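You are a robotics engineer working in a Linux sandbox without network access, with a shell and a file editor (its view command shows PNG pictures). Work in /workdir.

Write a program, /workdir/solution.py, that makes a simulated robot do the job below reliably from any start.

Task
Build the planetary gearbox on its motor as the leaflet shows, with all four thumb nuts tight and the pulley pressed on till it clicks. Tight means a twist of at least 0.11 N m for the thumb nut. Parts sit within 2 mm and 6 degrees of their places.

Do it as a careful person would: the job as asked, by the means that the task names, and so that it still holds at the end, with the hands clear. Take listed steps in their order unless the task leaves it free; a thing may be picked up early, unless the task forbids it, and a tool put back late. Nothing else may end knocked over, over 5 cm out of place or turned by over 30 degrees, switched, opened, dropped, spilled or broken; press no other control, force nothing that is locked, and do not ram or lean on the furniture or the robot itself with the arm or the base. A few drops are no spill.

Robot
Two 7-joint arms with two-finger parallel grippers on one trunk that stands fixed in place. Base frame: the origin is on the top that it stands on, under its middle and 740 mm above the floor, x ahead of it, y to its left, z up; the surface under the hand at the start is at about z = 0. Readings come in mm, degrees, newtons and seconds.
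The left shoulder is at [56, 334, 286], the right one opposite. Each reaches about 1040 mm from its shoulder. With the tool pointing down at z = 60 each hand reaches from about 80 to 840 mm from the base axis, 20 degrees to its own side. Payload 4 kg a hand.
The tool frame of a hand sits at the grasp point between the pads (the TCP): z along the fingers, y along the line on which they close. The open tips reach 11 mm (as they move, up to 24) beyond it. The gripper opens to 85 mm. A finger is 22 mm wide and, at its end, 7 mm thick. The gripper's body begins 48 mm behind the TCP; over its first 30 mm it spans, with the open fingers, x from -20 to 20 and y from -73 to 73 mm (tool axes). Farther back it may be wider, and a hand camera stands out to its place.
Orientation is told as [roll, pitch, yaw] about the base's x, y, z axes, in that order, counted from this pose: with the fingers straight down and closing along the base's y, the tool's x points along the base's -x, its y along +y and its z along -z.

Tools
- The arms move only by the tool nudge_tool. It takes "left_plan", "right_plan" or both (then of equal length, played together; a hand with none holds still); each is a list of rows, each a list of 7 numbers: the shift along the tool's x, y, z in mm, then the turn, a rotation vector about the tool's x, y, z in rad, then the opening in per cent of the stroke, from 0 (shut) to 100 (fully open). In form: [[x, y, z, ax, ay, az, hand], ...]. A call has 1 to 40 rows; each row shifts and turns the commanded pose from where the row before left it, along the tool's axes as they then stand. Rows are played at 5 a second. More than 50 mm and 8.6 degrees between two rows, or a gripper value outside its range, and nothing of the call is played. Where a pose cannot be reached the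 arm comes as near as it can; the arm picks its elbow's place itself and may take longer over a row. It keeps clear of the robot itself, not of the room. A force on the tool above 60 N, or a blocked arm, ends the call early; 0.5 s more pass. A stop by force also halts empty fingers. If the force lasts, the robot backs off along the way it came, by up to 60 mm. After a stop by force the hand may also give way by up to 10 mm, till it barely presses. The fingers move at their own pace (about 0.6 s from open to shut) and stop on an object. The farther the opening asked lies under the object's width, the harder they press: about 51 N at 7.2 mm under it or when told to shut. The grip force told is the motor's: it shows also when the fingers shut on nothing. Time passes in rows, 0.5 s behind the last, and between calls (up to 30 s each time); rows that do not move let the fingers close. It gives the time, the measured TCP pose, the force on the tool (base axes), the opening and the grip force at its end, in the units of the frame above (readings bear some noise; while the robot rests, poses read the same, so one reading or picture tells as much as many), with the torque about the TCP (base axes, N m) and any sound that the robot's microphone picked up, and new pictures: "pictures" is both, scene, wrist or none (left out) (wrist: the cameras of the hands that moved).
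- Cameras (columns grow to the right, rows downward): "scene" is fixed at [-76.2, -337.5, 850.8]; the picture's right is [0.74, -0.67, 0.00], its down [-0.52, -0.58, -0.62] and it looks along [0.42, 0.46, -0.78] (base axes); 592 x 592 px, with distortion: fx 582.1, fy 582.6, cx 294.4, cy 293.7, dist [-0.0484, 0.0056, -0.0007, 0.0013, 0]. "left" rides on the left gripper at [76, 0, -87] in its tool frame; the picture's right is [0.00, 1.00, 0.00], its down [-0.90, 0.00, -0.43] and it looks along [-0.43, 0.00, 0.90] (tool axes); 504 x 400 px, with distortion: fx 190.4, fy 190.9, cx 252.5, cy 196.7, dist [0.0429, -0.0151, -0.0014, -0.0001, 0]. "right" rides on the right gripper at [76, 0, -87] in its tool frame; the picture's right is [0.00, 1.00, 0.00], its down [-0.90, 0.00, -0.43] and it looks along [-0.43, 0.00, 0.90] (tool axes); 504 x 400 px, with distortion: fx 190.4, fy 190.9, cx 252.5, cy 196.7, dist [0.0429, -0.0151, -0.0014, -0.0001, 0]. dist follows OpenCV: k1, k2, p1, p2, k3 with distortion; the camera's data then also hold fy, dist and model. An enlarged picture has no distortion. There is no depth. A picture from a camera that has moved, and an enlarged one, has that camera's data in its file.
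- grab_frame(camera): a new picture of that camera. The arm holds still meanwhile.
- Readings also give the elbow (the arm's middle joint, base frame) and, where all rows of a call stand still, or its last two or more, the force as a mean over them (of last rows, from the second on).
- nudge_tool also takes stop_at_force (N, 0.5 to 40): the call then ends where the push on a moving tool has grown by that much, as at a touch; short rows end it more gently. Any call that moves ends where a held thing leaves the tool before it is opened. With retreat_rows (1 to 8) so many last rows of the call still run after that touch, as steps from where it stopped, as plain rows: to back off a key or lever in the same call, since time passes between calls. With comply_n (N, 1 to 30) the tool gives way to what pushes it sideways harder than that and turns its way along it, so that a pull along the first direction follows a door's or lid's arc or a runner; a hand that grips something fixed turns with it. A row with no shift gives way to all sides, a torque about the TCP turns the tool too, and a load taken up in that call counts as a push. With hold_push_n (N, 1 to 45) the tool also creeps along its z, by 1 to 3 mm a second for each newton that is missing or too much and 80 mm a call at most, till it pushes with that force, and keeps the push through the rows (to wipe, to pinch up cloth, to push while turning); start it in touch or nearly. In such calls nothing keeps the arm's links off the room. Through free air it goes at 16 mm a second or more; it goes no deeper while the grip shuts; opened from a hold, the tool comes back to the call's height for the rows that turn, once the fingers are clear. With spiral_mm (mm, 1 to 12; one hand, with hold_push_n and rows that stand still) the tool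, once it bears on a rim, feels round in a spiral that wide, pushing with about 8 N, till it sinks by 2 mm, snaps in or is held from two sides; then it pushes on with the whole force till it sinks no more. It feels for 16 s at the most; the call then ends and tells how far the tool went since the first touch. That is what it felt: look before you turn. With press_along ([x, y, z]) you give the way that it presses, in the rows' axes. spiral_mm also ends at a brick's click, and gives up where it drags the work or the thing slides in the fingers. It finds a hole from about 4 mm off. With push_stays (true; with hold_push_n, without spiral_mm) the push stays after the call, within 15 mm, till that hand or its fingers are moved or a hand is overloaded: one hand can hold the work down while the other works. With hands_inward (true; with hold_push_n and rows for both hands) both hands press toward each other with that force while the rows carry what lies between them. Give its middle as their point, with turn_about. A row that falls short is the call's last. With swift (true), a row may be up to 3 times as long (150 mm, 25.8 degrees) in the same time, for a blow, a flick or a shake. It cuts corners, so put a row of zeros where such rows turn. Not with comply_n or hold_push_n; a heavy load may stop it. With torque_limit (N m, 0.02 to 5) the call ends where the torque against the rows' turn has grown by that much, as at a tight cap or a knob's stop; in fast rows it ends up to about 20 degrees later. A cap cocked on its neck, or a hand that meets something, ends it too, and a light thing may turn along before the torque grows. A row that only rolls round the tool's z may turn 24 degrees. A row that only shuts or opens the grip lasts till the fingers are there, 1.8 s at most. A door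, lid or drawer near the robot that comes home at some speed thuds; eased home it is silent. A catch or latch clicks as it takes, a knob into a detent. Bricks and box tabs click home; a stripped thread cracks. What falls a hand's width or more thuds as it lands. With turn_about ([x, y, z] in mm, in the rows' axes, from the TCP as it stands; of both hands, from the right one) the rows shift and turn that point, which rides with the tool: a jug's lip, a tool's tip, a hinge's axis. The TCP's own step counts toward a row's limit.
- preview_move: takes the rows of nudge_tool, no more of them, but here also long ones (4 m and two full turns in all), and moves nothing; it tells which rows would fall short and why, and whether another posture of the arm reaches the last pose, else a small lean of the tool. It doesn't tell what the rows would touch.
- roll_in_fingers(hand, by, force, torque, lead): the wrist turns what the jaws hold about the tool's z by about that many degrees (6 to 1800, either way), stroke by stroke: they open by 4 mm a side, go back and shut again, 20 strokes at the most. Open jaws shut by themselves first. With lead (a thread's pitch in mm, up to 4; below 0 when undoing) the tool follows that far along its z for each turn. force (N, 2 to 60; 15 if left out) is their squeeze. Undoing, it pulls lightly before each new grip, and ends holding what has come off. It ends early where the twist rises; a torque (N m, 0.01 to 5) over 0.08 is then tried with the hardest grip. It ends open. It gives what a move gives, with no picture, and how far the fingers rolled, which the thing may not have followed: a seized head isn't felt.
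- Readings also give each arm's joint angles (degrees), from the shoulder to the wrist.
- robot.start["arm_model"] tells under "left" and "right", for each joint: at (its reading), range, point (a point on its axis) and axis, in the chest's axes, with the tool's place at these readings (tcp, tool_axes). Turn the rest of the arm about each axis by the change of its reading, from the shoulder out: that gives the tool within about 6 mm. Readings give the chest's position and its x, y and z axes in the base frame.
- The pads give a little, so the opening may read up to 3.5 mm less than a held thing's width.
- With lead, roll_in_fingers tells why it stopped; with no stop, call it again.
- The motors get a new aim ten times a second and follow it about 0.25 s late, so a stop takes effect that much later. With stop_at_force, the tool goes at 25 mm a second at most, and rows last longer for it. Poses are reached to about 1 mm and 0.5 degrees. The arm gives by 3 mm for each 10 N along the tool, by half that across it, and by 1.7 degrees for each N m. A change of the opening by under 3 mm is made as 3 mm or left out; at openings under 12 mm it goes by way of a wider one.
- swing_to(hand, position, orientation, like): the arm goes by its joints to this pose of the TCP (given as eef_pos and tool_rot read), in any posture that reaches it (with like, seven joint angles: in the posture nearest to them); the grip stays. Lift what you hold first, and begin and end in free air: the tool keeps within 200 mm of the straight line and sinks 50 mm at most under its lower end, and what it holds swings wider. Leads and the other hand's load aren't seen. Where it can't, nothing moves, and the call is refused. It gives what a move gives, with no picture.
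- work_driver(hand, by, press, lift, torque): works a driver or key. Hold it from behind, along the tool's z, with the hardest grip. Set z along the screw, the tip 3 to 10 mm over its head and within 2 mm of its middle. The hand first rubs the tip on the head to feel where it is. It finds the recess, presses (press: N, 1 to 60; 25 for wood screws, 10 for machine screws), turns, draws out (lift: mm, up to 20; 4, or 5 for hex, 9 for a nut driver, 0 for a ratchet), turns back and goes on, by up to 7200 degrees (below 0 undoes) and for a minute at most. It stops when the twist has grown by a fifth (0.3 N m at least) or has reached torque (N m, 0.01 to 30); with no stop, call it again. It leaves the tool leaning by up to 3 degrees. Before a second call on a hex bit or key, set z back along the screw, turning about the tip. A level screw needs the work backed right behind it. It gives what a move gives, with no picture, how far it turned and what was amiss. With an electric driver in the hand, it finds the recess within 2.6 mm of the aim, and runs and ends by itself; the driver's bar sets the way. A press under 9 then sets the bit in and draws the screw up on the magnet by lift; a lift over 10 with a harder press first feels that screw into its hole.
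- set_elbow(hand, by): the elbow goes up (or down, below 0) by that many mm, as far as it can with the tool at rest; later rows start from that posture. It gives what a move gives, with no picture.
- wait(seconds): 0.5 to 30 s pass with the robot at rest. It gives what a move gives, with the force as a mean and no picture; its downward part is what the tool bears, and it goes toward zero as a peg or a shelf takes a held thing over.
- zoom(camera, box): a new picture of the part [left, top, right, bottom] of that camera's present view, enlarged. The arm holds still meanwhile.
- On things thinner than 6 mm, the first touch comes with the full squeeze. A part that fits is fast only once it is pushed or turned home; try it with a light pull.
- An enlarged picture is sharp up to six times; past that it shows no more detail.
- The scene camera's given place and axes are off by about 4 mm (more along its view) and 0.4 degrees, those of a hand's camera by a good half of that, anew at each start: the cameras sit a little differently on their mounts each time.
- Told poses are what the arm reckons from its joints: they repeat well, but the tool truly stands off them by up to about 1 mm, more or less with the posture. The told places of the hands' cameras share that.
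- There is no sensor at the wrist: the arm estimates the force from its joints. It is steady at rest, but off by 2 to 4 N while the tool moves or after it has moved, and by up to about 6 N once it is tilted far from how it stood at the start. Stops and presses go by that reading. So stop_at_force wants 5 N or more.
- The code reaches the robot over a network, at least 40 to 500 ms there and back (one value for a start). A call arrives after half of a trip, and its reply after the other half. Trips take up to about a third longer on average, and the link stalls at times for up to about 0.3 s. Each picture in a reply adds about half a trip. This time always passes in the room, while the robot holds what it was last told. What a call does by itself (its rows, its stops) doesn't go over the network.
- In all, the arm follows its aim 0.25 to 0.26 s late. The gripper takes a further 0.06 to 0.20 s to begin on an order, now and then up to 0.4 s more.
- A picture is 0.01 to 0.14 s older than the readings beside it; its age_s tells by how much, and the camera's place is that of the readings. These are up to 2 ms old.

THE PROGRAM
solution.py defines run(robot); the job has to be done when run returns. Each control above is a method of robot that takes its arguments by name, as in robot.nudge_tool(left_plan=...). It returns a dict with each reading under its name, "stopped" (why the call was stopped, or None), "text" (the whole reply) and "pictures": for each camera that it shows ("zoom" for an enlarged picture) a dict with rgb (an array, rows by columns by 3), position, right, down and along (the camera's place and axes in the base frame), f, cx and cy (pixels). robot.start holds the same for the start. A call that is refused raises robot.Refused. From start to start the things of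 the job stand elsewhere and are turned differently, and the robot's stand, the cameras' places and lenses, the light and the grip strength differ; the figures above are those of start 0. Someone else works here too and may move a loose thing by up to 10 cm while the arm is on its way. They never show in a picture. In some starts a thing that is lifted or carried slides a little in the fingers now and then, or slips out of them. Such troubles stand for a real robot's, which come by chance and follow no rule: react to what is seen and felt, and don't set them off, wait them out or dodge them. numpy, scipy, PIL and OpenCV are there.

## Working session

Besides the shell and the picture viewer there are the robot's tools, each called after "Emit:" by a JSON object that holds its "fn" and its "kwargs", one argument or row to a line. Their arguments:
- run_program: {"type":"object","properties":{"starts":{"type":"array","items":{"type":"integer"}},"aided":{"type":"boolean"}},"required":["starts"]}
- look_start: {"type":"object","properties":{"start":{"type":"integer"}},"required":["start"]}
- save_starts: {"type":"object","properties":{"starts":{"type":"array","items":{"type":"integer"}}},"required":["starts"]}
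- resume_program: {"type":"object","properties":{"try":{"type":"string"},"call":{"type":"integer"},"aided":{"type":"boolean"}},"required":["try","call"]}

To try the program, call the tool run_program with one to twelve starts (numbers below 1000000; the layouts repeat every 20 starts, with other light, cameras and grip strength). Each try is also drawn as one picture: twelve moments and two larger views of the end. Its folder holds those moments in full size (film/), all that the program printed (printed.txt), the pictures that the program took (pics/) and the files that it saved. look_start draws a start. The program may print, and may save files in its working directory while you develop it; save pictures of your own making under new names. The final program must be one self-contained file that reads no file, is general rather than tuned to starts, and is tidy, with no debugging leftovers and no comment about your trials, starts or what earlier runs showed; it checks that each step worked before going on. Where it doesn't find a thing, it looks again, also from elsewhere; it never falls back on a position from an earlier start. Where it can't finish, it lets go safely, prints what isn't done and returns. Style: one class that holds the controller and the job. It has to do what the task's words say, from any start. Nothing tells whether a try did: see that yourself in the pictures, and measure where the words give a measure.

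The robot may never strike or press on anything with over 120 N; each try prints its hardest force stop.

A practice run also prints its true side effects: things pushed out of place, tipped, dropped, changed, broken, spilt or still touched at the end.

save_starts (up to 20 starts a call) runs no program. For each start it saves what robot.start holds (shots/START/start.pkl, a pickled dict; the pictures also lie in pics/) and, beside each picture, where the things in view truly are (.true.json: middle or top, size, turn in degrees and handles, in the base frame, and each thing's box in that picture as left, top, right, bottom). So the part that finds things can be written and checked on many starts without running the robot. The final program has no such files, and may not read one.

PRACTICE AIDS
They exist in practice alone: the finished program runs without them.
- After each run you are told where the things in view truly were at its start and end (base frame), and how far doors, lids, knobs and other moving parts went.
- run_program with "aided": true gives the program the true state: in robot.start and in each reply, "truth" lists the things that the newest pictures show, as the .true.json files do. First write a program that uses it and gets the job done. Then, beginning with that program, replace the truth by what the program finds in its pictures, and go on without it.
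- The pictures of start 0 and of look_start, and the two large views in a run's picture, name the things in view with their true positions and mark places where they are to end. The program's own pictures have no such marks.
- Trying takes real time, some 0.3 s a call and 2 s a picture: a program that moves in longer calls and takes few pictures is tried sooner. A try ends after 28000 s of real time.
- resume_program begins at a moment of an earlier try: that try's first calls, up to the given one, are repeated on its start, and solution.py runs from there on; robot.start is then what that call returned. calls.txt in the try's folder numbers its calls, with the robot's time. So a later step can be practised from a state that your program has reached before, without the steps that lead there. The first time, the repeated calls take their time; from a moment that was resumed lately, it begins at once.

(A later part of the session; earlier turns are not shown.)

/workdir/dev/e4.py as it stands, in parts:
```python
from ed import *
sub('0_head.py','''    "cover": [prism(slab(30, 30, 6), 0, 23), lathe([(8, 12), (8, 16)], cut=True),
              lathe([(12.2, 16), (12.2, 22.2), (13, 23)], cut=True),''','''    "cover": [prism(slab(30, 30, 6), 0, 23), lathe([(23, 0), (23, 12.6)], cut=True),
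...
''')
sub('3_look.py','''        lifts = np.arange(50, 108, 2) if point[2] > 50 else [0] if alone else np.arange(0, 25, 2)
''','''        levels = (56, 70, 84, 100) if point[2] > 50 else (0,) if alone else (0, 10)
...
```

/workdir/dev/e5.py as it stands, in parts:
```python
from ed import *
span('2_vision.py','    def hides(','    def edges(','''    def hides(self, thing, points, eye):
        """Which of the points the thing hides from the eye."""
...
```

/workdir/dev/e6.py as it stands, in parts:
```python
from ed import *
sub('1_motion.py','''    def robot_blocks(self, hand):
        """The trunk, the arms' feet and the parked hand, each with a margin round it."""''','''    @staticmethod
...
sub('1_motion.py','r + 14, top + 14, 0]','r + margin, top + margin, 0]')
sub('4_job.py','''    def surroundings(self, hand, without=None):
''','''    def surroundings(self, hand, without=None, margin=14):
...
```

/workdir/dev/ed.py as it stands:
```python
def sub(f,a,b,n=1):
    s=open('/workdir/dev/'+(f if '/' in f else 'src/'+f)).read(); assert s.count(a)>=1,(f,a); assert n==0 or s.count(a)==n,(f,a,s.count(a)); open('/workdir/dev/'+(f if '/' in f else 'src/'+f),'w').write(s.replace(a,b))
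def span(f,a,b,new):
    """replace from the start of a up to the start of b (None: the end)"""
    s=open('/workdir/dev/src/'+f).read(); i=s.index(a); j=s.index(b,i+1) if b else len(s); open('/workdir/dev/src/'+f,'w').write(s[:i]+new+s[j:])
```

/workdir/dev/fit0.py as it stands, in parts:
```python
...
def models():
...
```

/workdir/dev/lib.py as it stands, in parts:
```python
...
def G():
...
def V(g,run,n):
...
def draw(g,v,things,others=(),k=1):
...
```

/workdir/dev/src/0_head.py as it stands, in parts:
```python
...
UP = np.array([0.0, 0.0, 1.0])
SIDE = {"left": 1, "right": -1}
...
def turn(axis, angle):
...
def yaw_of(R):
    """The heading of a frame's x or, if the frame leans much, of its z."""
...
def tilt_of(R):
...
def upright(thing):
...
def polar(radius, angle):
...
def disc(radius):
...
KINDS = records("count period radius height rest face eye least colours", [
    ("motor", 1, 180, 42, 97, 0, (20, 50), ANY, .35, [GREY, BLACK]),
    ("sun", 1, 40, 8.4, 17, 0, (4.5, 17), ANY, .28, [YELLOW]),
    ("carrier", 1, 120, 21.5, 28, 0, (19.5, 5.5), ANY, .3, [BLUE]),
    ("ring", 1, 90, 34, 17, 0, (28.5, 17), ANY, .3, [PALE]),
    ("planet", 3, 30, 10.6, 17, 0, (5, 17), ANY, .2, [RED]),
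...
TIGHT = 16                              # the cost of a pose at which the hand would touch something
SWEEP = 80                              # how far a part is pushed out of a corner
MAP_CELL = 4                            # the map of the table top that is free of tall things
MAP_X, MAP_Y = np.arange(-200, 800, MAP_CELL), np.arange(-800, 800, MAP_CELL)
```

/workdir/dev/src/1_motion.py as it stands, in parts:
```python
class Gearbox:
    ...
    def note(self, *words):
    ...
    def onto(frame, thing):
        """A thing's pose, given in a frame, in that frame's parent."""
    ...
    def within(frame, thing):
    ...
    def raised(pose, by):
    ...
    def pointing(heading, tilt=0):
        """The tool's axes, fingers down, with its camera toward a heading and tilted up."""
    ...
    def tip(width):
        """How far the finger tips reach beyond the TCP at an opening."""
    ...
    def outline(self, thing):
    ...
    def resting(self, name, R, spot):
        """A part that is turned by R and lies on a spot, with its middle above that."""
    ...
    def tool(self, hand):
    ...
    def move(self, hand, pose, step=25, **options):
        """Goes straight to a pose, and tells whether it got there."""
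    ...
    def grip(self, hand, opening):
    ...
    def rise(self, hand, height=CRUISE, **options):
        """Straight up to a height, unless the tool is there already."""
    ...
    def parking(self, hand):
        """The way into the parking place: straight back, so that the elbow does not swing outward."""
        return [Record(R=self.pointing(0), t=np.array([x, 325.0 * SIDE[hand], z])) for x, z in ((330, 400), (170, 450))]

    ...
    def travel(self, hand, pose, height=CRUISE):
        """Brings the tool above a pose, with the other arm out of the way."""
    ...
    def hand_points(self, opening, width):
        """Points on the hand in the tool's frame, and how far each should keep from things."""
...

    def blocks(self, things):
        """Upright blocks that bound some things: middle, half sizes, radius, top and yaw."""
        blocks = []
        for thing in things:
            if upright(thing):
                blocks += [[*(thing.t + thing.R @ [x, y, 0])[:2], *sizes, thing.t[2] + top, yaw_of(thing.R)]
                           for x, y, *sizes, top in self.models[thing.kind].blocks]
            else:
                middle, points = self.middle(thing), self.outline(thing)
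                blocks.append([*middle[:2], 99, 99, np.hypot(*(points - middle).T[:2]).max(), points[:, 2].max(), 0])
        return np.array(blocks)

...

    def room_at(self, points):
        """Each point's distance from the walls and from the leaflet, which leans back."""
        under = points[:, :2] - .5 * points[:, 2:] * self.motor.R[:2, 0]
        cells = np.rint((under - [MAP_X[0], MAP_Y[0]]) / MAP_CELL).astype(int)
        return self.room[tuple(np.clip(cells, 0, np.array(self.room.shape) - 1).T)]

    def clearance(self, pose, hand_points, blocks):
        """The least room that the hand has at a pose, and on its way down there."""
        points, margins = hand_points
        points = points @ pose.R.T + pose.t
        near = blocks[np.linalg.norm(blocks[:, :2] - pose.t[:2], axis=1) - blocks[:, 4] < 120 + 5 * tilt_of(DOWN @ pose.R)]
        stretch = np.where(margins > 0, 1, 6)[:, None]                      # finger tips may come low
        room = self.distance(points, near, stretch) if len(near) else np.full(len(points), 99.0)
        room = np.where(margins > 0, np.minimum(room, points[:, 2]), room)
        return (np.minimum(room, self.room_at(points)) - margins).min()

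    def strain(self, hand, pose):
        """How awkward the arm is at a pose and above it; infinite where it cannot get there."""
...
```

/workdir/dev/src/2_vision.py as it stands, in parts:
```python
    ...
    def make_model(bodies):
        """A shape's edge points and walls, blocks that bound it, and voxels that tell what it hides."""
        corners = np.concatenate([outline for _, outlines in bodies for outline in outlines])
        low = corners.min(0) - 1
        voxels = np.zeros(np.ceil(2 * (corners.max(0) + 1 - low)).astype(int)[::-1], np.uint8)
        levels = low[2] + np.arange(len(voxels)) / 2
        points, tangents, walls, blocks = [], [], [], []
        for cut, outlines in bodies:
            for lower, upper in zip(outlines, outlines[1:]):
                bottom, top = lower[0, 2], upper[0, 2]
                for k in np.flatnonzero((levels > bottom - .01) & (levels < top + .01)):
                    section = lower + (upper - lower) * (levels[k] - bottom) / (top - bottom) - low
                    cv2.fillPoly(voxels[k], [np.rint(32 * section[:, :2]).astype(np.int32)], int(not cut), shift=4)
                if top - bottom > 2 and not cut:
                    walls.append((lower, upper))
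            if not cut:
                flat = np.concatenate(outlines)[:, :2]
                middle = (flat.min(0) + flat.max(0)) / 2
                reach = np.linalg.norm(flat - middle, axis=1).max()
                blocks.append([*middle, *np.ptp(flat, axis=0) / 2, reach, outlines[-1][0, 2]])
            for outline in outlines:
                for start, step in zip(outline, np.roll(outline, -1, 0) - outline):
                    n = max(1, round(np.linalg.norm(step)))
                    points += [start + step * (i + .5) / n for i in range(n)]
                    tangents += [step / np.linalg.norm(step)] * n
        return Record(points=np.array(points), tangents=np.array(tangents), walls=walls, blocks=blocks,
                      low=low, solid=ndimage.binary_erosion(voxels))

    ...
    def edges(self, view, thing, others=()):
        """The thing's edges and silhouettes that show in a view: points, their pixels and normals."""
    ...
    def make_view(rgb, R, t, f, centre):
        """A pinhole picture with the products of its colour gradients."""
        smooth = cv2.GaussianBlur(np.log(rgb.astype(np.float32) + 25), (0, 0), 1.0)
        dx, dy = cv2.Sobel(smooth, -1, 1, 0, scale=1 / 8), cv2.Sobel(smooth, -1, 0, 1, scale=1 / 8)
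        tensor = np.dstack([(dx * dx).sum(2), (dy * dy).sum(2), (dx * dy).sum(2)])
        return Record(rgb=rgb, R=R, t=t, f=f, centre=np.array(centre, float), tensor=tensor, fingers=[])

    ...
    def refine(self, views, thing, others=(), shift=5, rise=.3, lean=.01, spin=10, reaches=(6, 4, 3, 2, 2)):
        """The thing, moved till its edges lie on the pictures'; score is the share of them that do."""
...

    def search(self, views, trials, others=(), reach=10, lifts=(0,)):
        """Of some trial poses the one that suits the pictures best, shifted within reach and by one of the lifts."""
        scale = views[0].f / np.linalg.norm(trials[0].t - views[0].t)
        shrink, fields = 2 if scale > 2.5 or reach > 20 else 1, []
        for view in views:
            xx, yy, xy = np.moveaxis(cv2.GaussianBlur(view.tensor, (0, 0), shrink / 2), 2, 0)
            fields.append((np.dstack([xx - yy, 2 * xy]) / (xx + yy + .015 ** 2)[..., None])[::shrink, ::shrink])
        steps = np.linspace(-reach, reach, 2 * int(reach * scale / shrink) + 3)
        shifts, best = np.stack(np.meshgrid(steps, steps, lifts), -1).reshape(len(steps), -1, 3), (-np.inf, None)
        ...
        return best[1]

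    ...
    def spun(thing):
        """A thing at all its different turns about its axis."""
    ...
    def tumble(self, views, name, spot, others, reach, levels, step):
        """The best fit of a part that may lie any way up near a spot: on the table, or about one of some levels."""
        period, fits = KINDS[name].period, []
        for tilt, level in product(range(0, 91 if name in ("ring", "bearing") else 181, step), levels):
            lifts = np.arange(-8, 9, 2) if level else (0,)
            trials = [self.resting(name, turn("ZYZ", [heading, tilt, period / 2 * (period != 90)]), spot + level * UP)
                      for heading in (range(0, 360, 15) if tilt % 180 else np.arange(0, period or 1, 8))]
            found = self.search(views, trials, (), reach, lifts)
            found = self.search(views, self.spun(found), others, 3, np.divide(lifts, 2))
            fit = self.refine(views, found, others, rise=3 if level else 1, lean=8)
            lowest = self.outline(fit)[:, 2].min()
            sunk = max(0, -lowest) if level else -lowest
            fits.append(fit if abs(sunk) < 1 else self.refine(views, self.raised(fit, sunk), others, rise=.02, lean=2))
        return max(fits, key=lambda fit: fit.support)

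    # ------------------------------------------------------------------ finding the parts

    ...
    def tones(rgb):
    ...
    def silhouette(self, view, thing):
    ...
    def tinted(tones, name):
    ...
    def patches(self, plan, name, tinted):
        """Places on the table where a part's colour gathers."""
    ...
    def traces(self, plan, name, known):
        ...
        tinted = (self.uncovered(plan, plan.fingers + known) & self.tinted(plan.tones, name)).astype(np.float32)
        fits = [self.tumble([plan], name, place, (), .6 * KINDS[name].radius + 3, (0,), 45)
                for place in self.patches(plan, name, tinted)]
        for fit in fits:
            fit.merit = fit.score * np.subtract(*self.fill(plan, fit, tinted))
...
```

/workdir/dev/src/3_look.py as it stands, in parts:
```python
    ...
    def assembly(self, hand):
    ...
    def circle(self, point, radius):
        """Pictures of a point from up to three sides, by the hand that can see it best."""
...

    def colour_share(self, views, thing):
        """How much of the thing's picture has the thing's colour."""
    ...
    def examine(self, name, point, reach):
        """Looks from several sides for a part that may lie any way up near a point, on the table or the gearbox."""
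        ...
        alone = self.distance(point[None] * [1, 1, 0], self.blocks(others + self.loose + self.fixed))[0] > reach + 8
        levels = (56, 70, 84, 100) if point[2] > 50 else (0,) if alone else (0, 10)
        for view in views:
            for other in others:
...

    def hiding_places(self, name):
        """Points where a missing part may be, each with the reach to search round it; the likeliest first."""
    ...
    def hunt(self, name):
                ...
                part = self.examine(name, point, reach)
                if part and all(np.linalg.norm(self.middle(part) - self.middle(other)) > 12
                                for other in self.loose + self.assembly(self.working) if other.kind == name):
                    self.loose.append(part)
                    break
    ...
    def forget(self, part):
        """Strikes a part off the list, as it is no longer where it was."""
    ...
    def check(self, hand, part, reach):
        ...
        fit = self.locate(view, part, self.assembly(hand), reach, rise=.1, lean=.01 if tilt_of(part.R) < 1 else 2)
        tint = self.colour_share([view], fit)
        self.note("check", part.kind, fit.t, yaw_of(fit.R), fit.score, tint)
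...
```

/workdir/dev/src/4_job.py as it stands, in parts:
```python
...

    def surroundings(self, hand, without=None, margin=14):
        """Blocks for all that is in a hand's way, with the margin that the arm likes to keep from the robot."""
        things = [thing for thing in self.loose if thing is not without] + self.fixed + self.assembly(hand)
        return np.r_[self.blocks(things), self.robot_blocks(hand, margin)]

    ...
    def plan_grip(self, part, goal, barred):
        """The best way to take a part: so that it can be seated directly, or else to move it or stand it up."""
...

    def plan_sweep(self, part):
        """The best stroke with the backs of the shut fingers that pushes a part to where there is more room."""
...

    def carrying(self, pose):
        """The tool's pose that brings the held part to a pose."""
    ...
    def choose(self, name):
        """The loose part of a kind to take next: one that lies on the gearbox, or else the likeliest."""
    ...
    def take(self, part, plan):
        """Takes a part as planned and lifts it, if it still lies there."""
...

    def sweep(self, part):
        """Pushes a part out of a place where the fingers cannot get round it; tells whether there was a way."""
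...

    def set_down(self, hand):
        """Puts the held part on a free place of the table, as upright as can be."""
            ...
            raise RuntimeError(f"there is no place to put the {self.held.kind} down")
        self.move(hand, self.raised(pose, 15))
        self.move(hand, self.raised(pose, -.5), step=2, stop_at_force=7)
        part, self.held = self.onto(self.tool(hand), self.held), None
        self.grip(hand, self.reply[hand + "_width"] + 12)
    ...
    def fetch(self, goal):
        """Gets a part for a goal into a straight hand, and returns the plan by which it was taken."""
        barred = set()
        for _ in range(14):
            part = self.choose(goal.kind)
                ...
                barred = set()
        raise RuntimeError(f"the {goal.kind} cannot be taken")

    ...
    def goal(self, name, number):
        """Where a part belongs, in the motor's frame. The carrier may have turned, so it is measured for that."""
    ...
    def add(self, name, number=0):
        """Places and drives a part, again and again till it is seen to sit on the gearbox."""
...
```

View /workdir/dev/m.png

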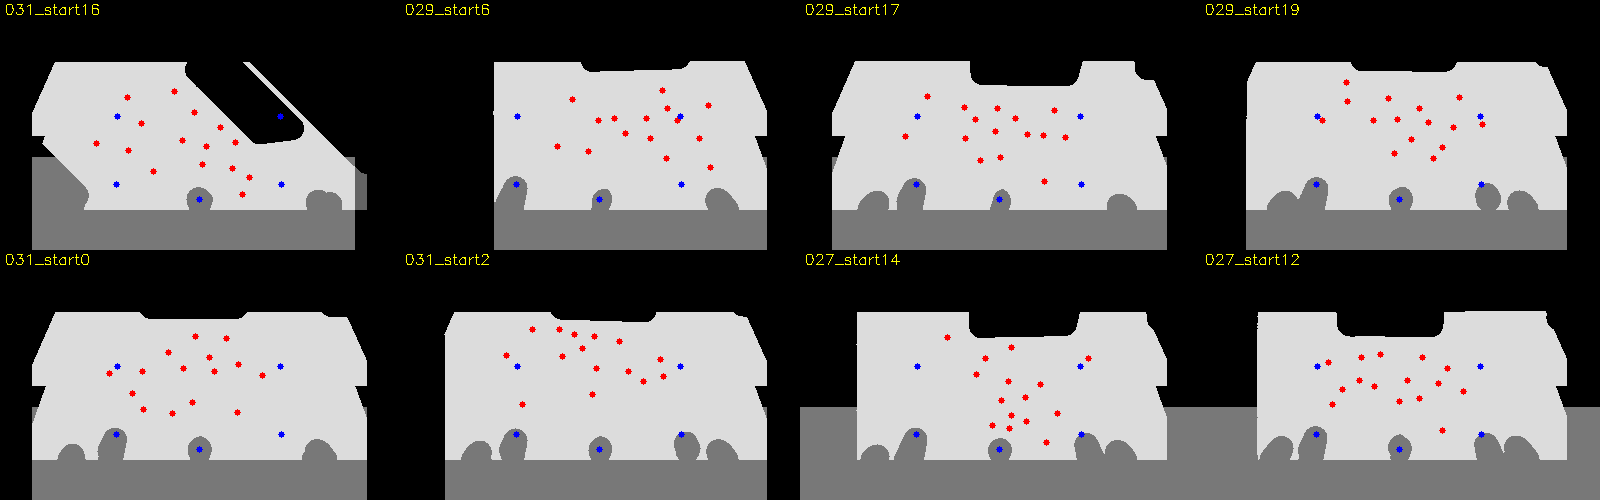

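```bash
cd /workdir/dev; cp -r src src_031; cat > e7.py <<'E'
from ed import *
sub('0_head.py','SWEEP = 80                              # how far a part is pushed out of a corner\n','RANGE = 450                             # how far from the motor a missing part is looked for\n')
sub('1_motion.py','((330, 400), (170, 450))','((300, 400), (170, 450))')
span('1_motion.py','    def blocks(self, things):','    def room_at(','''    def blocks(self, things, grounded=True):
        """Upright blocks that bound some things: middle, half sizes, radius, bottom, top and yaw."""
        blocks = []
        for thing in things:
            if upright(thing):
                blocks += [[*(thing.t + thing.R @ [x, y, 0])[:2], *sizes, *thing.t[2] + [bottom, top], yaw_of(thing.R)]
                           for x, y, *sizes, bottom, top in self.models[thing.kind].blocks]
            else:
                middle, points = self.middle(thing), self.outline(thing)
                radius = np.hypot(*(points - middle).T[:2]).max()
                blocks.append([*middle[:2], 99, 99, radius, points[:, 2].min(), points[:, 2].max(), 0])
        return np.array(blocks) - 999 * grounded * np.eye(8)[5]

    @staticmethod
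    def robot_blocks(hand, margin):
        """The trunk, the arms' feet and the parked hand."""
        side = SIDE[hand]
        posts = [(0, 0, 46, 100), (45, 0, 27, 112), (-10, 0, 27, 140), (-35, 0, 22, 240), (-70, 0, 35, 900),
                 (60, 330 * side, 46, 330), (60, -330 * side, 46, 900), (170, -325 * side, 75, 900)]
        return np.array([[x, y, 999, 999, r + margin, -999, top + margin, 0] for x, y, r, top in posts])

    @staticmethod
    def distance(points, blocks, stretch=1):
        """Each point's distance from the nearest block, with heights stretched."""
        x, y, half_x, half_y, radius, bottom, top, yaw = blocks.T
        dx, dy, z, (cos, sin) = points[:, :1] - x, points[:, 1:2] - y, points[:, 2:], polar(1, yaw).T
        level = np.maximum(abs(dx * cos + dy * sin) - half_x, abs(dy * cos - dx * sin) - half_y)
        level = np.maximum(level, np.hypot(dx, dy) - radius)
        return np.maximum(level, np.maximum(stretch * (z - top), bottom - z)).min(1)

''')
sub('1_motion.py','''"""The least room that the hand has at a pose, and on its way down there."""''','''"""The least room that the hand has at a pose; among grounded blocks, also on its way down there."""''')
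sub('2_vision.py','reach, outlines[-1][0, 2]])','reach, outlines[0][0, 2], outlines[-1][0, 2]])')
sub('2_vision.py','''                for place in self.patches(plan, name, tinted)]
''','''                for place in self.patches(plan, name, tinted) if np.linalg.norm(place - self.motor.t) < RANGE]
''')
sub('3_look.py','''        levels = (56, 70, 84, 100) if point[2] > 50 else (0,) if alone else (0, 10)
''','''        levels = range(98, 70 - 2 * int(KINDS[name].radius), -14) if point[2] > 50 else (0,) if alone else (0, 10)
''')
sub('4_job.py','''    def surroundings(self, hand, without=None, margin=14):''','''    def surroundings(self, hand, without=None, margin=14, grounded=True):''')
sub('4_job.py','''np.r_[self.blocks(things), self.robot_blocks(hand, margin)]''','''np.r_[self.blocks(things, grounded), self.robot_blocks(hand, margin)]''')
span('4_job.py','    def plan_sweep(','    def carrying(','''    def skin(self, part):
        """Points spread over a part's surface."""
        model = self.models[part.kind]
        cells = np.argwhere(model.solid & ~ndimage.binary_erosion(model.solid))
        return (cells[::1 + len(cells) // 5000, ::-1] / 2 + model.low) @ part.R.T + part.t

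    def pinches(self, skin, R):
        """Ways to pinch a part with the tool's axes at R: the tool's pose, the width and how poor the hold is."""
        x, y, z = (skin @ R).T
        for along, depth in product(np.linspace(x.min(), x.max(), 7), (4, 7, 10, 15)):
            level = z[abs(x - along) < 11].min() + depth
            between, around = ((abs(x - along) < 11 + more) & (z < level + more) for more in (0, 2))
            low, high = y[between].min(), y[between].max()
            one, other = (np.c_[x, z][between & side].mean(0) for side in (y < low + 1, y > high - 1))
            width, wedge = high - low + 1, np.ptp(y[around]) - (high - low)
            if 5 < width < 72:
                pose = Record(R=R, t=R @ [along, (low + high) / 2, level - self.tip(width)])
                yield pose, width, 3 * wedge + 12 * np.linalg.norm(one - other) / width \\
                    + abs(along - x.mean()) / 8 + 12 / depth

    def plan_rescue(self, part, barred):
        """The best pinch of any kind on a part in a narrow place, or None; and the freest way to pull it out."""
        skin, plans, table = self.skin(part), [], [*part.t[:2], 999, 999, 999, -999, 0, 0]
        blocks = {hand: np.r_[self.surroundings(hand, part, 8, False), [table]] for hand in SIDE}
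        for hand, heading, tilt in product(SIDE, range(0, 360, 15), (-35, -20, -10, 0, 10, 20, 35, 50)):
            R, key = self.pointing(heading, tilt), (hand, heading // 30, tilt, "rescue")
            if key not in barred and self.strain(hand, Record(R=R, t=part.t)) < np.inf:
                for pose, width, flaw in self.pinches(skin, R):
                    if flaw < 12:
                        points = self.hand_points(width + 7, width)
                        plans.append(Record(hand=hand, key=key, pose=pose, width=width, points=points[0],
                                            cost=flaw + self.cost(hand, pose, points, blocks[hand])))
        plan = min((plan for plan in plans if plan.cost < 2 * TIGHT), key=lambda plan: plan.cost, default=None)
        if plan:
            load = np.r_[skin[::8], plan.points @ plan.pose.R.T + plan.pose.t]

            def friction(way):
                path = [way / 4, way / 2, way, way + 15 * UP, way + 30 * UP]
                return sum(np.maximum(0, 2 - self.distance(load + step, blocks[plan.hand])).sum() for step in path)

            plan.way = min((turn("yz", [slope, heading]) @ UP * 30 for slope in (0, 15, 35, 70)
                            for heading in range(0, 360, 30)), key=friction)
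        return plan

''')
span('4_job.py','    def sweep(','    def set_down(','''    def rescue(self, part, plan):
        """Pulls a part out of a narrow place and puts it down in the open."""
        hand, pose = plan.hand, plan.pose
        before = Record(R=pose.R, t=pose.t - 80 * pose.R[:, 2])
        if not self.travel(hand, before):
            return
        self.grip(hand, plan.width + 7)
        self.forget(part)
        if self.move(hand, before, stop_at_force=12):
            self.move(hand, pose, step=4, stop_at_force=10)
        self.note("rescue off", (self.tool(hand).t - pose.t) @ pose.R)
        if np.linalg.norm(self.tool(hand).t - pose.t) < 4 and self.grip(hand, 0) > plan.width / 2:
            self.held = self.within(self.tool(hand), part)
            self.held.width = plan.width / 2 + 2
            self.note("grip", self.reply[hand + "_width"])
            if self.move(hand, Record(R=pose.R, t=pose.t + plan.way), step=3, stop_at_force=25) \\
                    and self.rise(hand, 150, step=5, stop_at_force=25):
                return self.set_down(hand)
        self.held = None
        self.grip(hand, plan.width + 7)
        self.move(hand, Record(R=pose.R, t=self.aim[hand].t - 80 * pose.R[:, 2]), step=5, stop_at_force=20)

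''')
sub('4_job.py','''        self.move(hand, self.raised(pose, 15))
        self.move(hand, self.raised(pose, -.5), step=2, stop_at_force=7)
''','''        self.move(hand, self.raised(pose, 25))
        self.move(hand, self.raised(pose, -.5), step=2, stop_at_force=7)
''')
span('4_job.py','        barred = set()\n        for _ in range(14):','        raise RuntimeError(f"the {goal.kind} cannot be taken")','''        barred, spot = set(), np.zeros(3)
        for _ in range(20):
            part = self.choose(goal.kind)
            if np.linalg.norm(self.middle(part) - spot) > 20:
                barred, spot = set(), self.middle(part)
            plan = self.plan_grip(part, goal, barred)
            self.note("plan", part.kind, part.t, tilt_of(part.R), plan.hand, plan.turned, plan.tilt, f"direct={plan.direct}", plan.tight, plan.cost)
            pinch = self.plan_rescue(part, barred) if plan.tight > TIGHT or len(barred) % 4 == 3 else None
            if pinch:
                self.note("sweep", pinch.key, pinch.pose.t - self.motor.t, pinch.width, pinch.cost, pinch.way)
                barred.add(pinch.key)
                self.rescue(part, pinch)
                continue
            if plan.tight == np.inf or self.clearance(plan.pose, plan.points, self.surroundings(plan.hand, part, 0)) < -4:
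                break
            barred.add((plan.hand, plan.turned // 30, plan.tilt))
            self.take(part, plan)
            if self.held and plan.direct:
                return plan
            if self.held:
                self.set_down(plan.hand)
''')
E
python e7.py; cat > t23.py <<'E'
from lib import *
for f,kind in (('031_start0/state_77','sun'),('031_start2/state_364','planet'),('031_start7/state_536','planet'),('031_start16/state_565','ring')):
    g=G(); g.__dict__.update(pickle.load(open(f'/workdir/runs/{f}.pkl','rb')))
    if kind=='ring':
        vs=[V(g,'031_start16',n) for n in (365,369,373)]; g.circle=lambda *a:vs
        for v in vs: v.n=0
        t=time.time(); g.loose.append(g.examine('ring',g.motor.t+80*UP,34)); g.loose[-1].merit=1; print(time.time()-t)
    part=g.choose(kind); t=time.time(); p=g.plan_rescue(part,set())
    print(kind,g.middle(part)-g.motor.t,part.R[:,2],p and (p.key,p.pose.t-g.motor.t,p.width,p.cost,p.way),time.time()-t)
E
python t23.py
```

```text
sun [-16.64  36.17  12.56] [-0.49  0.87  0.01] (('right', 4, -20, 'rescue'), array([-21.66,  44.88,  32.31]), np.float64(15.362137594125784), np.float64(3.7927929782147083), array([ 8.6 , 14.9 , 24.57])) 10.534935235977173
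planet [  1.58 -14.08  64.93] [ 0.   -0.02 -1.  ] (('right', 1, 0, 'rescue'), array([ -4.71, -20.34,  93.21]), np.float64(19.697087896053205), np.float64(10.279677490194166), array([ 7.76,  0.  , 28.98])) 14.245444059371948
planet [ -3.05 -42.39  12.91] [-0.02  0.01 -1.  ] (('right', 9, -35, 'rescue'), array([  1.52, -58.55,  33.03]), np.float64(19.845182957375584), np.float64(2.467194722380391), array([-6.72, -3.88, 28.98])) 12.696285963058472
examine ring [233.29  66.08  79.87] found [216.77  82.57  42.09] 89.30823698207757 133.75958196941102 0.32031000063356535 0.02859934512213747 [0, 0, 0]Traceback (most recent call last):
  File "/workdir/dev/t23.py", line 7, in <module>
    t=time.time(); g.loose.append(g.examine('ring',g.motor.t+80*UP,34)); g.loose[-1].merit=1; print(time.time()-t)
                                                                         ^^^^^^^^^^^^^^^^^
AttributeError: 'NoneType' object has no attribute 'merit' and no __dict__ for setting new attributes
```

```bash
cd /workdir/dev; cat > t23.py <<'E'
from lib import *
g=G(); g.__dict__.update(pickle.load(open(f'/workdir/runs/031_start16/state_565.pkl','rb')))
vs=[V(g,'031_start16',n) for n in (365,369,373)]
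others=g.assembly('left')
def show(f): print(g.middle(f),tilt_of(f.R).round(),yaw_of(f.R).round(),'score %.2f support %.0f share %.2f'%(f.score,f.support,g.colour_share(vs,f)),'pen',(g.distance(g.skin(f),g.blocks(others,False))<-1.5).mean().round(2))
for h in (0,180):
  for spin in (0,20,45,70):
    R=turn('ZYZ',[h,72,spin]); th=Record(kind='ring',R=R,t=np.array([265,68,42.])-8.5*R[:,2])
    show(g.refine(vs,g.search(vs,[th],others,4,(-2,0,2)),others,rise=3,lean=8))
E
python t23.py
```

```text
[265.22  71.19  42.08] 71.0 2.0 score 0.41 support 621 share 0.60 pen 0.0
[267.35  63.48  39.66] 72.0 0.0 score 0.30 support 355 share 0.51 pen 0.0
[264.79  67.76  40.57] 71.0 2.0 score 0.29 support 351 share 0.55 pen 0.0
[266.29  67.61  41.97] 71.0 3.0 score 0.47 support 784 share 0.61 pen 0.0
[263.92  72.11  43.89] 72.0 -179.0 score 0.22 support 144 share 0.41 pen 0.05
[265.47  67.74  42.64] 72.0 180.0 score 0.17 support 50 share 0.40 pen 0.04
[269.34  71.04  41.81] 75.0 180.0 score 0.17 support 55 share 0.34 pen 0.03
[264.4   71.55  44.73] 73.0 -180.0 score 0.18 support 70 share 0.42 pen 0.07
```

```bash
cd /workdir/dev; cat > e8.py <<'E'
from ed import *
sub('2_vision.py','tensor=tensor, fingers=[])','tensor=tensor, fingers=[], weight=1)')
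sub('2_vision.py','''            fields.append((np.dstack([xx - yy, 2 * xy]) / (xx + yy + .015 ** 2)[..., None])[::shrink, ::shrink])
''','''            weight = view.weight / (xx + yy + .015 ** 2)
            fields.append(np.dstack([weight * (xx - yy), weight * 2 * xy])[::shrink, ::shrink])
''')
sub('2_vision.py','''        """The best fit of a part that may lie any way up near a spot: on the table, or about one of some levels."""''','''        """Fits of a part that may lie any way up near a spot: on the table, or about one of some levels."""''')
sub('2_vision.py','''        return max(fits, key=lambda fit: fit.support)

    # ------------------------------------------------------------------ finding''','''        return fits

    # ------------------------------------------------------------------ finding''')
sub('2_vision.py','''        fits = [self.tumble([plan], name, place, (), .6 * KINDS[name].radius + 3, (0,), 45)
''','''        fits = [max(self.tumble([plan], name, place, (), .6 * KINDS[name].radius + 3, (0,), 45), key=lambda fit: fit.support)
''')
span('3_look.py','    def colour_share(','    def hiding_places(','''    def tint(self, view, name):
        """Where a picture has a part's colour."""
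        return self.tinted(self.tones(cv2.blur(view.rgb, (3, 3))) - view.wood, name).astype(np.uint8)

    def colour_share(self, view, tint, thing):
        body = self.silhouette(view, thing)
        return tint[body].sum() / max(1, body.sum())

    def examine(self, name, point, reach):
        """Looks from several sides for a part that may lie any way up near a point, on the table or the gearbox."""
        views = self.circle(point, KINDS[name].radius + reach + 10)
        if len(views) < 2:
            return None
        others = self.assembly(self.working)
        alone = self.distance(point[None] * [1, 1, 0], self.blocks(others + self.loose + self.fixed))[0] > reach + 8
        levels = range(98, 70 - 2 * int(KINDS[name].radius), -14) if point[2] > 50 else (0,) if alone else (0, 10)
        for view in views:
            view.tint = self.tint(view, name)
            view.weight = np.float32(.2) + cv2.dilate(view.tint, disc(4))
            for other in others:
                for pixel in np.rint(self.edges(view, other, others)[1]).astype(int).tolist():
                    cv2.circle(view.tensor, pixel, 2, (0, 0, 0), -1)
        fits = self.tumble(views, name, point * [1, 1, 0], others, reach, levels, 15)
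        for fit in fits:
            fit.share = np.mean([self.colour_share(view, view.tint, fit) for view in views])
        part = max(fits, key=lambda fit: fit.support * min(fit.share, .4))
        part.merit = part.score * part.share
        self.note("examine", name, point, "found", self.middle(part), tilt_of(part.R), yaw_of(part.R), part.score, part.merit, [view.n for view in views])
        if part.score < .25 or part.merit < .1:
            return None
        if tilt_of(part.R) < 6:
            part.R = turn("z", yaw_of(part.R))
        return part

''')
sub('3_look.py','tint = self.colour_share([view], fit)','tint = self.colour_share(view, self.tint(view, part.kind), fit)')
E
python e8.py; cat > t25.py <<'E'
"""replays the logged examines offline: t25.py RUN_startN[:index,...] ..."""
from lib import *
import re
from multiprocessing import Pool
num=lambda s:[float(x) for x in re.findall(r'-?\d+\.?\d*(?:e-?\d+)?',s)]
TRUE={'sun gear':'sun','planet carrier':'carrier','ring gear':'ring','planet gear':'planet','output plate':'plate','gearbox cover':'cover','output bearing':'bearing','thumb nut':'nut','belt pulley':'pulley'}
def job(a):
    run,l=a; g=G(); name=l.split()[1]; v=num(l); point=np.array(v[:3]); ns=[int(x) for x in v[10:]]
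    st=pickle.load(open(max((f for f in glob.glob(f'/workdir/runs/{run}/state_*.pkl') if int(f.split('_')[-1][:-4])<ns[0]),key=lambda s:int(s.split('_')[-1][:-4])),'rb'))
    vs=[V(g,run,n) for n in ns]
    for x,n in zip(vs,ns): x.n=n
    m=vs[0].d.motor; others=[m]+[g.onto(m,p) for p in vs[0].d.built]
    g.circle=lambda *a:vs; g.assembly=lambda h:others; g.working=0; g.loose=[p for p in st['loose'] if p.kind!=name]; g.fixed=st['fixed']; g.motor=m
    out=[]; g.note=lambda *w:out.append(w)
    reach=34 if point[2]>50 else 30 if abs(np.linalg.norm((point-m.t)[:2])-45)<3 and abs(point[2]-10)<.4 else 13
    t=time.time(); p=g.examine(name,point,reach); w=out[-1]
    tr=[x for v in vs for x in v.d.truth or [] if TRUE.get(x['name'])==name]
    x=min(tr,key=lambda x:np.linalg.norm(x['centre']-w[4])) if tr else None
    e=np.linalg.norm(x['centre']-w[4]) if x else 999
    return f"{run}:{ns[0]} {name} r{reach} {'FOUND' if p else 'none '} {w[4]-m.t} t{w[5]:.0f} s{w[7]:.2f} m{w[8]:.2f} | e{e:.1f} t{x and x['tilt']} {'' if e<3 and p else x and np.array(x['centre'])-m.t} {time.time()-t:.0f}s"
if __name__=='__main__':
    jobs=[]
    for a in sys.argv[1:]:
        run,_,only=a.partition(':')
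        for l in open(f'/workdir/runs/{run}/log.txt'):
            if l.startswith('examine') and (not only or str(int(num(l)[10])) in only.split(',')): jobs.append((run,l))
    cv2.setNumThreads(1)
    with Pool(2) as p:
        for o in p.imap(job,jobs): print(o,flush=True)
E
OMP_NUM_THREADS=1 python t25.py 031_start16:365,378,432,456 031_start7 031_start2
```

```text
031_start16:365 ring r34 none  [25.93  6.68 64.9 ] t59 s0.24 m0.12 | e23.6 t72 [31.34  4.85 42.04] 48s
031_start16:378 ring r13 FOUND [-19.11  21.36  30.4 ] t62 s0.55 m0.11 | e54.3 t72 [31.34  4.85 42.04] 6s
031_start16:432 ring r30 none  [33.68  1.04 48.02] t61 s0.20 m0.10 | e7.5 t72 [31.34  4.85 42.04] 13s
031_start16:456 ring r30 none  [0.71 3.01 8.98] t1 s0.30 m0.05 | e45.1 t72 [31.34  4.85 42.04] 13s
031_start7:72 sun r13 FOUND [180.13  71.69   7.95] t90 s0.52 m0.49 | e1.4 t90  4s
031_start7:110 sun r13 FOUND [ 152.7  -214.59    9.06] t1 s0.65 m0.55 | e0.6 t0  4s
031_start7:163 carrier r34 none  [-34.01 -34.76  71.79] t94 s0.19 m0.02 | e75.9 t19 [-71.94 -75.16  19.96] 70s
031_start7:176 carrier r13 FOUND [-73.88 -76.47  19.87] t17 s0.34 m0.23 | e2.3 t19  16s
031_start7:252 ring r13 FOUND [-70.01 148.79   9.53] t0 s0.58 m0.23 | e999.0 tNone None 5s
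031_start7:307 planet r34 FOUND [15.73  0.36 65.57] t1 s0.56 m0.37 | e999.0 tNone None 64s
031_start7:358 planet r13 FOUND [-106.2  -119.15    9.07] t0 s0.65 m0.53 | e999.0 tNone None 5s
031_start7:421 planet r34 FOUND [-6.96 13.16 64.92] t3 s0.30 m0.19 | e0.6 t0  61s
031_start7:434 planet r13 FOUND [ -0.73 -40.83  12.84] t180 s0.48 m0.33 | e0.3 t180  11s
031_start2:72 sun r13 FOUND [ 98.22 101.48   8.08] t90 s0.55 m0.51 | e0.1 t90  4s
031_start2:107 sun r13 FOUND [  98.83 -305.4     9.43] t1 s0.59 m0.45 | e1.9 t0  4s
031_start2:161 carrier r13 FOUND [ 17.66 -77.79  14.5 ] t0 s0.60 m0.41 | e1.0 t0  7s
031_start2:235 ring r34 FOUND [ 0.65  0.36 59.43] t1 s0.57 m0.23 | e1.1 t0  51s
031_start2:271 planet r13 FOUND [173.14 -25.1    9.22] t1 s0.43 m0.35 | e0.5 t0  5s
031_start2:352 planet r34 FOUND [  3.38 -15.64  64.99] t179 s0.49 m0.37 | e0.1 t180  65s
```

```bash
cd /workdir/dev; cat > e9.py <<'E'
from ed import *
sub('2_vision.py','''            trials = [self.resting(name, turn("ZYZ", [heading, tilt, period / 2 * (period != 90)]), spot + level * UP)
                      for heading in (range(0, 360, 15) if tilt % 180 else np.arange(0, period or 1, 8))]
''','''            spins = (period / 2,) if period != 90 else (0, 22, 45, 68) if level > 10 else (0,)
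            turns = product(range(0, 360, 15), spins) if tilt % 180 else product(np.arange(0, period or 1, 8), spins[:1])
            trials = [self.resting(name, turn("ZYZ", [heading, tilt, spin]), spot + level * UP) for heading, spin in turns]
''')
sub('3_look.py','''        for fit in fits:
            fit.share = np.mean([self.colour_share(view, view.tint, fit) for view in views])
''','''        for fit in fits:
            fit.share = self.possible(fit) * np.mean([self.colour_share(view, view.tint, fit) for view in views])
''')
sub('3_look.py','''    def examine(self''','''    def possible(self, part):
        """Whether a part can be where it seems to be: not inside the motor, nor in the place of one like it."""
        motor, *built = self.assembly(self.working)
        return (self.distance(self.outline(part), self.blocks([motor], False)) < -3).mean() < .1 \\
            and all(np.linalg.norm(self.middle(part) - self.middle(other)) > 12
                    for other in self.loose + built if other.kind == part.kind)

    def examine(self''')
sub('3_look.py','''                if part and all(np.linalg.norm(self.middle(part) - self.middle(other)) > 12
                                for other in self.loose + self.assembly(self.working) if other.kind == name):
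''','''                if part:
''')
sub('3_look.py','range(98, 70 - 2 * int(KINDS[name].radius), -14)','range(98, 72 - 2 * int(KINDS[name].radius), -14)')
E
python e9.py; OMP_NUM_THREADS=1 python t25.py 031_start16:365,378 031_start7:421
```

```text
031_start16:365 ring r34 none  [25.93  6.68 64.9 ] t59 s0.24 m0.12 | e23.6 t72 [31.34  4.85 42.04] 143s
031_start16:378 ring r13 none  [-24.6   24.5   42.66] t62 s0.53 m0.09 | e59.3 t72 [31.34  4.85 42.04] 7s
031_start7:421 planet r34 none  [-7.44  7.   81.26] t75 s0.26 m0.08 | e17.4 t0 [-7.54 13.04 64.97] 66s
```

```bash
cd /workdir/dev; cat > t23.py <<'E'
from lib import *
g=G(); g.__dict__.update(pickle.load(open(f'/workdir/runs/031_start16/state_565.pkl','rb')))
vs=[V(g,'031_start16',n) for n in (365,369,373)]
others=g.assembly('left')
for view in vs:
    view.tint = g.tint(view, 'ring'); view.weight = np.float32(.2) + cv2.dilate(view.tint, disc(4))
    for other in others:
        for pixel in np.rint(g.edges(view, other, others)[1]).astype(int).tolist():
            cv2.circle(view.tensor, pixel, 2, (0, 0, 0), -1)
def show(f): print(g.middle(f),tilt_of(f.R).round(),yaw_of(f.R).round(),'score %.2f support %.0f'%(f.score,f.support))
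for spot,reach in (([233.3,66.1,14],34),([250,66,14],17),([265,68,14],5)):
    trials=[g.resting('ring',turn('ZYZ',[h,75,s]),np.array(spot)) for h in range(0,360,15) for s in (0,22,45,68)]
    f=g.search(vs,trials,(),reach,np.arange(-8,9,2)); print(g.middle(f),Rotation.from_matrix(f.R).as_euler('ZYZ',degrees=True))
    f=g.search(vs,g.spun(f),others,3,np.arange(-4,5)); f=g.refine(vs,f,others,rise=3,lean=8); show(f)
ims=[np.hstack([draw(g,v,[f],others),np.dstack([v.tint*200]*3)]) for v in vs]
cv2.imwrite('m.png',cv2.resize(np.vstack(ims),None,fx=.6,fy=.6))
E
python t23.py
```

```text
[254.44  70.69  60.13] [180.  75.  22.]
[253.72  73.07  64.19] 78.0 -180.0 score 0.22 support 133
[255.97  76.11  62.73] [180.  75.  45.]
[252.53  74.96  66.83] 75.0 -179.0 score 0.18 support 63
[263.18  72.09  41.18] [ 0. 75.  0.]
[263.32  68.85  44.9 ] 75.0 1.0 score 0.26 support 265
```

View /workdir/dev/m.png

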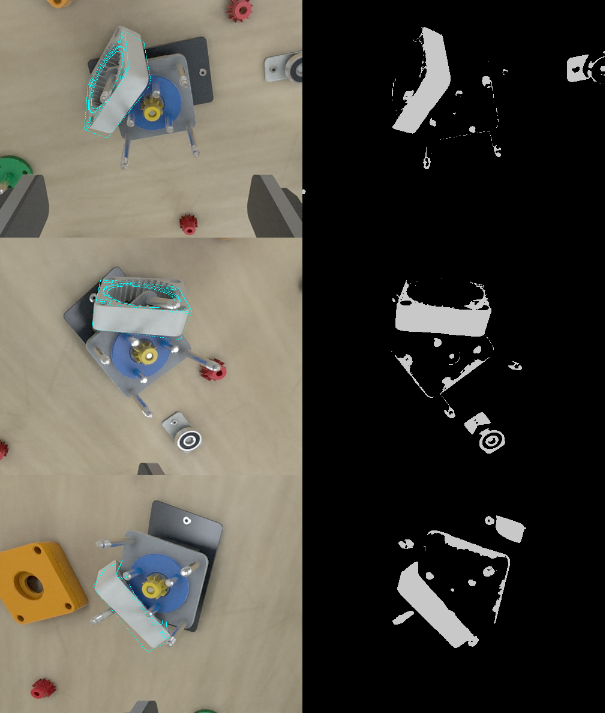

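```bash
cd /workdir/dev; cat > e10.py <<'E'
from ed import *
sub('2_vision.py','reach=10, lifts=(0,)):','reach=10, lifts=(0,), grain=0):')
sub('2_vision.py','''        """Of some trial poses the one that suits the pictures best, shifted within reach and by one of the lifts."""''','''        """Of some trial poses the one that suits the pictures best, shifted within reach and by one of the lifts.
        The pictures are blurred to a grain where the trials are far apart."""''')
sub('2_vision.py','shrink, fields = 2 if scale > 2.5 or reach > 20 else 1, []','shrink, fields = max(2 if scale > 2.5 or reach > 20 else 1, int(grain * scale)), []')
sub('2_vision.py','''            found = self.search(views, trials, (), reach, lifts)
            found = self.search(views, self.spun(found), others, 3, np.divide(lifts, 2))
            fit = self.refine(views, found, others, rise=3 if level else 1, lean=8)
''','''            found = self.search(views, trials, (), reach, lifts, radius / 14)
            found = self.search(views, self.spun(found), others, 3 + radius / 10, np.divide(lifts, 2), radius / 20)
            fit = self.refine(views, found, others, rise=3 if level else 1, lean=8,
                              reaches=(10, 8, 6, 4, 3, 2, 2) if radius > 20 else (6, 4, 3, 2, 2))
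''')
sub('2_vision.py','period, fits = KINDS[name].period, []\n        for tilt, level','period, radius, fits = KINDS[name].period, KINDS[name].radius, []\n        for tilt, level')
E
python e10.py; OMP_NUM_THREADS=1 python t25.py 031_start16:365,378,432 029_start16:120,144 031_start7:176,252 031_start2:235,161 030_start6
```

```text
031_start16:365 ring r34 FOUND [24.82  7.53 64.82] t59 s0.27 m0.14 | e23.9 t72 [31.34  4.85 42.04] 71s
031_start16:378 ring r13 none  [-23.46  25.09  41.71] t62 s0.52 m0.09 | e58.4 t72 [31.34  4.85 42.04] 5s
031_start16:432 ring r30 none  [34.18  0.7  47.85] t61 s0.21 m0.11 | e7.7 t72 [31.34  4.85 42.04] 10s
029_start16:120 carrier r34 FOUND [-2.69  3.16 54.41] t152 s0.64 m0.44 | e22.1 t27 [ 4.3  -4.22 74.04] 35s
029_start16:144 carrier r34 FOUND [ 0.21  0.49 64.18] t0 s0.62 m0.42 | e0.3 t0  34s
031_start7:176 carrier r13 FOUND [-73.29 -76.34  19.34] t17 s0.35 m0.24 | e1.9 t19  10s
031_start7:252 ring r13 FOUND [-70.01 148.78   9.52] t0 s0.58 m0.23 | e999.0 tNone None 3s
031_start2:161 carrier r13 FOUND [ 17.67 -77.78  14.54] t0 s0.60 m0.41 | e1.0 t0  5s
031_start2:235 ring r34 FOUND [ 0.65  0.33 59.42] t1 s0.57 m0.23 | e1.1 t0  65s
030_start6:342 cover r13 FOUND [-236.77  154.78   12.  ] t179 s0.51 m0.43 | e1.0 t180  7s
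030_start6:375 cover r13 FOUND [-121.67  265.63   30.06] t90 s0.73 m0.69 | e1.3 t90  6s
030_start6:411 cover r13 FOUND [-41.41 357.65  11.59] t0 s0.70 m0.63 | e1.0 t0  6s
030_start6:441 cover r13 FOUND [ 10.2  253.49  11.91] t0 s0.71 m0.64 | e1.2 t0  7s
030_start6:468 cover r13 FOUND [ 18.06 256.75  11.8 ] t0 s0.70 m0.64 | e0.9 t0  7s
```

```bash
cd /workdir/dev; cat > t23.py <<'E'
from lib import *
def prep(run,ns,name):
    g=G(); vs=[V(g,run,n) for n in ns]; m=vs[0].d.motor; others=[m]+[g.onto(m,p) for p in vs[0].d.built]
    for view in vs:
        view.tint = g.tint(view, name); view.weight = np.float32(.2) + cv2.dilate(view.tint, disc(4))
        for other in others:
            for pixel in np.rint(g.edges(view, other, others)[1]).astype(int).tolist():
                cv2.circle(view.tensor, pixel, 2, (0, 0, 0), -1)
    return g,vs,m,others
def show(f,tag=''): print(tag,g.middle(f)-m.t,Rotation.from_matrix(f.R).as_euler('ZYZ',degrees=True).round(),'score %.2f support %.0f'%(f.score,f.support) if hasattr(f,'score') else '')
if __name__=='__main__':
  for run,ns,name,tilt,levels,spins in (('031_start16',(365,369,373),'ring',75,(14,),(0,22,45,68)),('029_start16',(120,124,128),'carrier',30,(56,42),(60,))):
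    g,vs,m,others=prep(run,ns,name); radius=KINDS[name].radius
    for level in levels:
      for grain in (radius/20,radius/10,radius/6):
        trials=[g.resting(name,turn('ZYZ',[h,tilt,s]),np.r_[m.t[:2],level]) for h in range(0,360,15) for s in spins]
        f=g.search(vs,trials,(),34,np.arange(-8,9,2),grain); show(f,'1')
        f=g.search(vs,g.spun(f),others,3+radius/10,np.arange(-4,5),radius/20); f=g.refine(vs,f,others,rise=3,lean=8,reaches=(10, 8, 6, 4, 3, 2, 2)); show(f,'   2')
E
python t23.py
```

```text
1 [20.4   6.8  58.16] [180.  75.  22.] 
   2 [22.14 10.12 64.79] [180.  82. 100.] score 0.26 support 176
1 [21.64  9.27 60.16] [180.  75.  22.] 
   2 [22.17 10.46 64.74] [180.  82. 100.] score 0.27 support 198
1 [19.43  0.   44.16] [180.  75.  22.] 
   2 [18.99  4.84 41.91] [180.  83. 104.] score 0.38 support 285
1 [ 4.25 -4.96 74.9 ] [-45.  30.  60.] 
   2 [ 4.25 -4.33 74.38] [-47.  27. 121.] score 0.68 support 745
1 [ 3.58 -5.37 76.9 ] [-75.  30.  60.] 
   2 [ 3.28 -5.27 73.71] [-63.  28. 146.] score 0.36 support 313
1 [ 0.   -6.18 76.9 ] [-105.   30.   60.] 
   2 [ 0.74 -5.85 73.99] [-90.  27.  46.] score 0.26 support 151
1 [ 1.51 -4.53 72.9 ] [-90.  30.  60.] 
   2 [ 1.59 -5.71 73.51] [-80.  28. 156.] score 0.30 support 220
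1 [ 3.78 -3.78 72.9 ] [-45.  30.  60.] 
   2 [ 4.26 -4.33 74.38] [-47.  27. 121.] score 0.68 support 749
1 [ 6.8  0.  72.9] [ 0. 30. 60.] 
   2 [ 6.72 -1.29 75.42] [-3. 28. 71.] score 0.27 support 167
```

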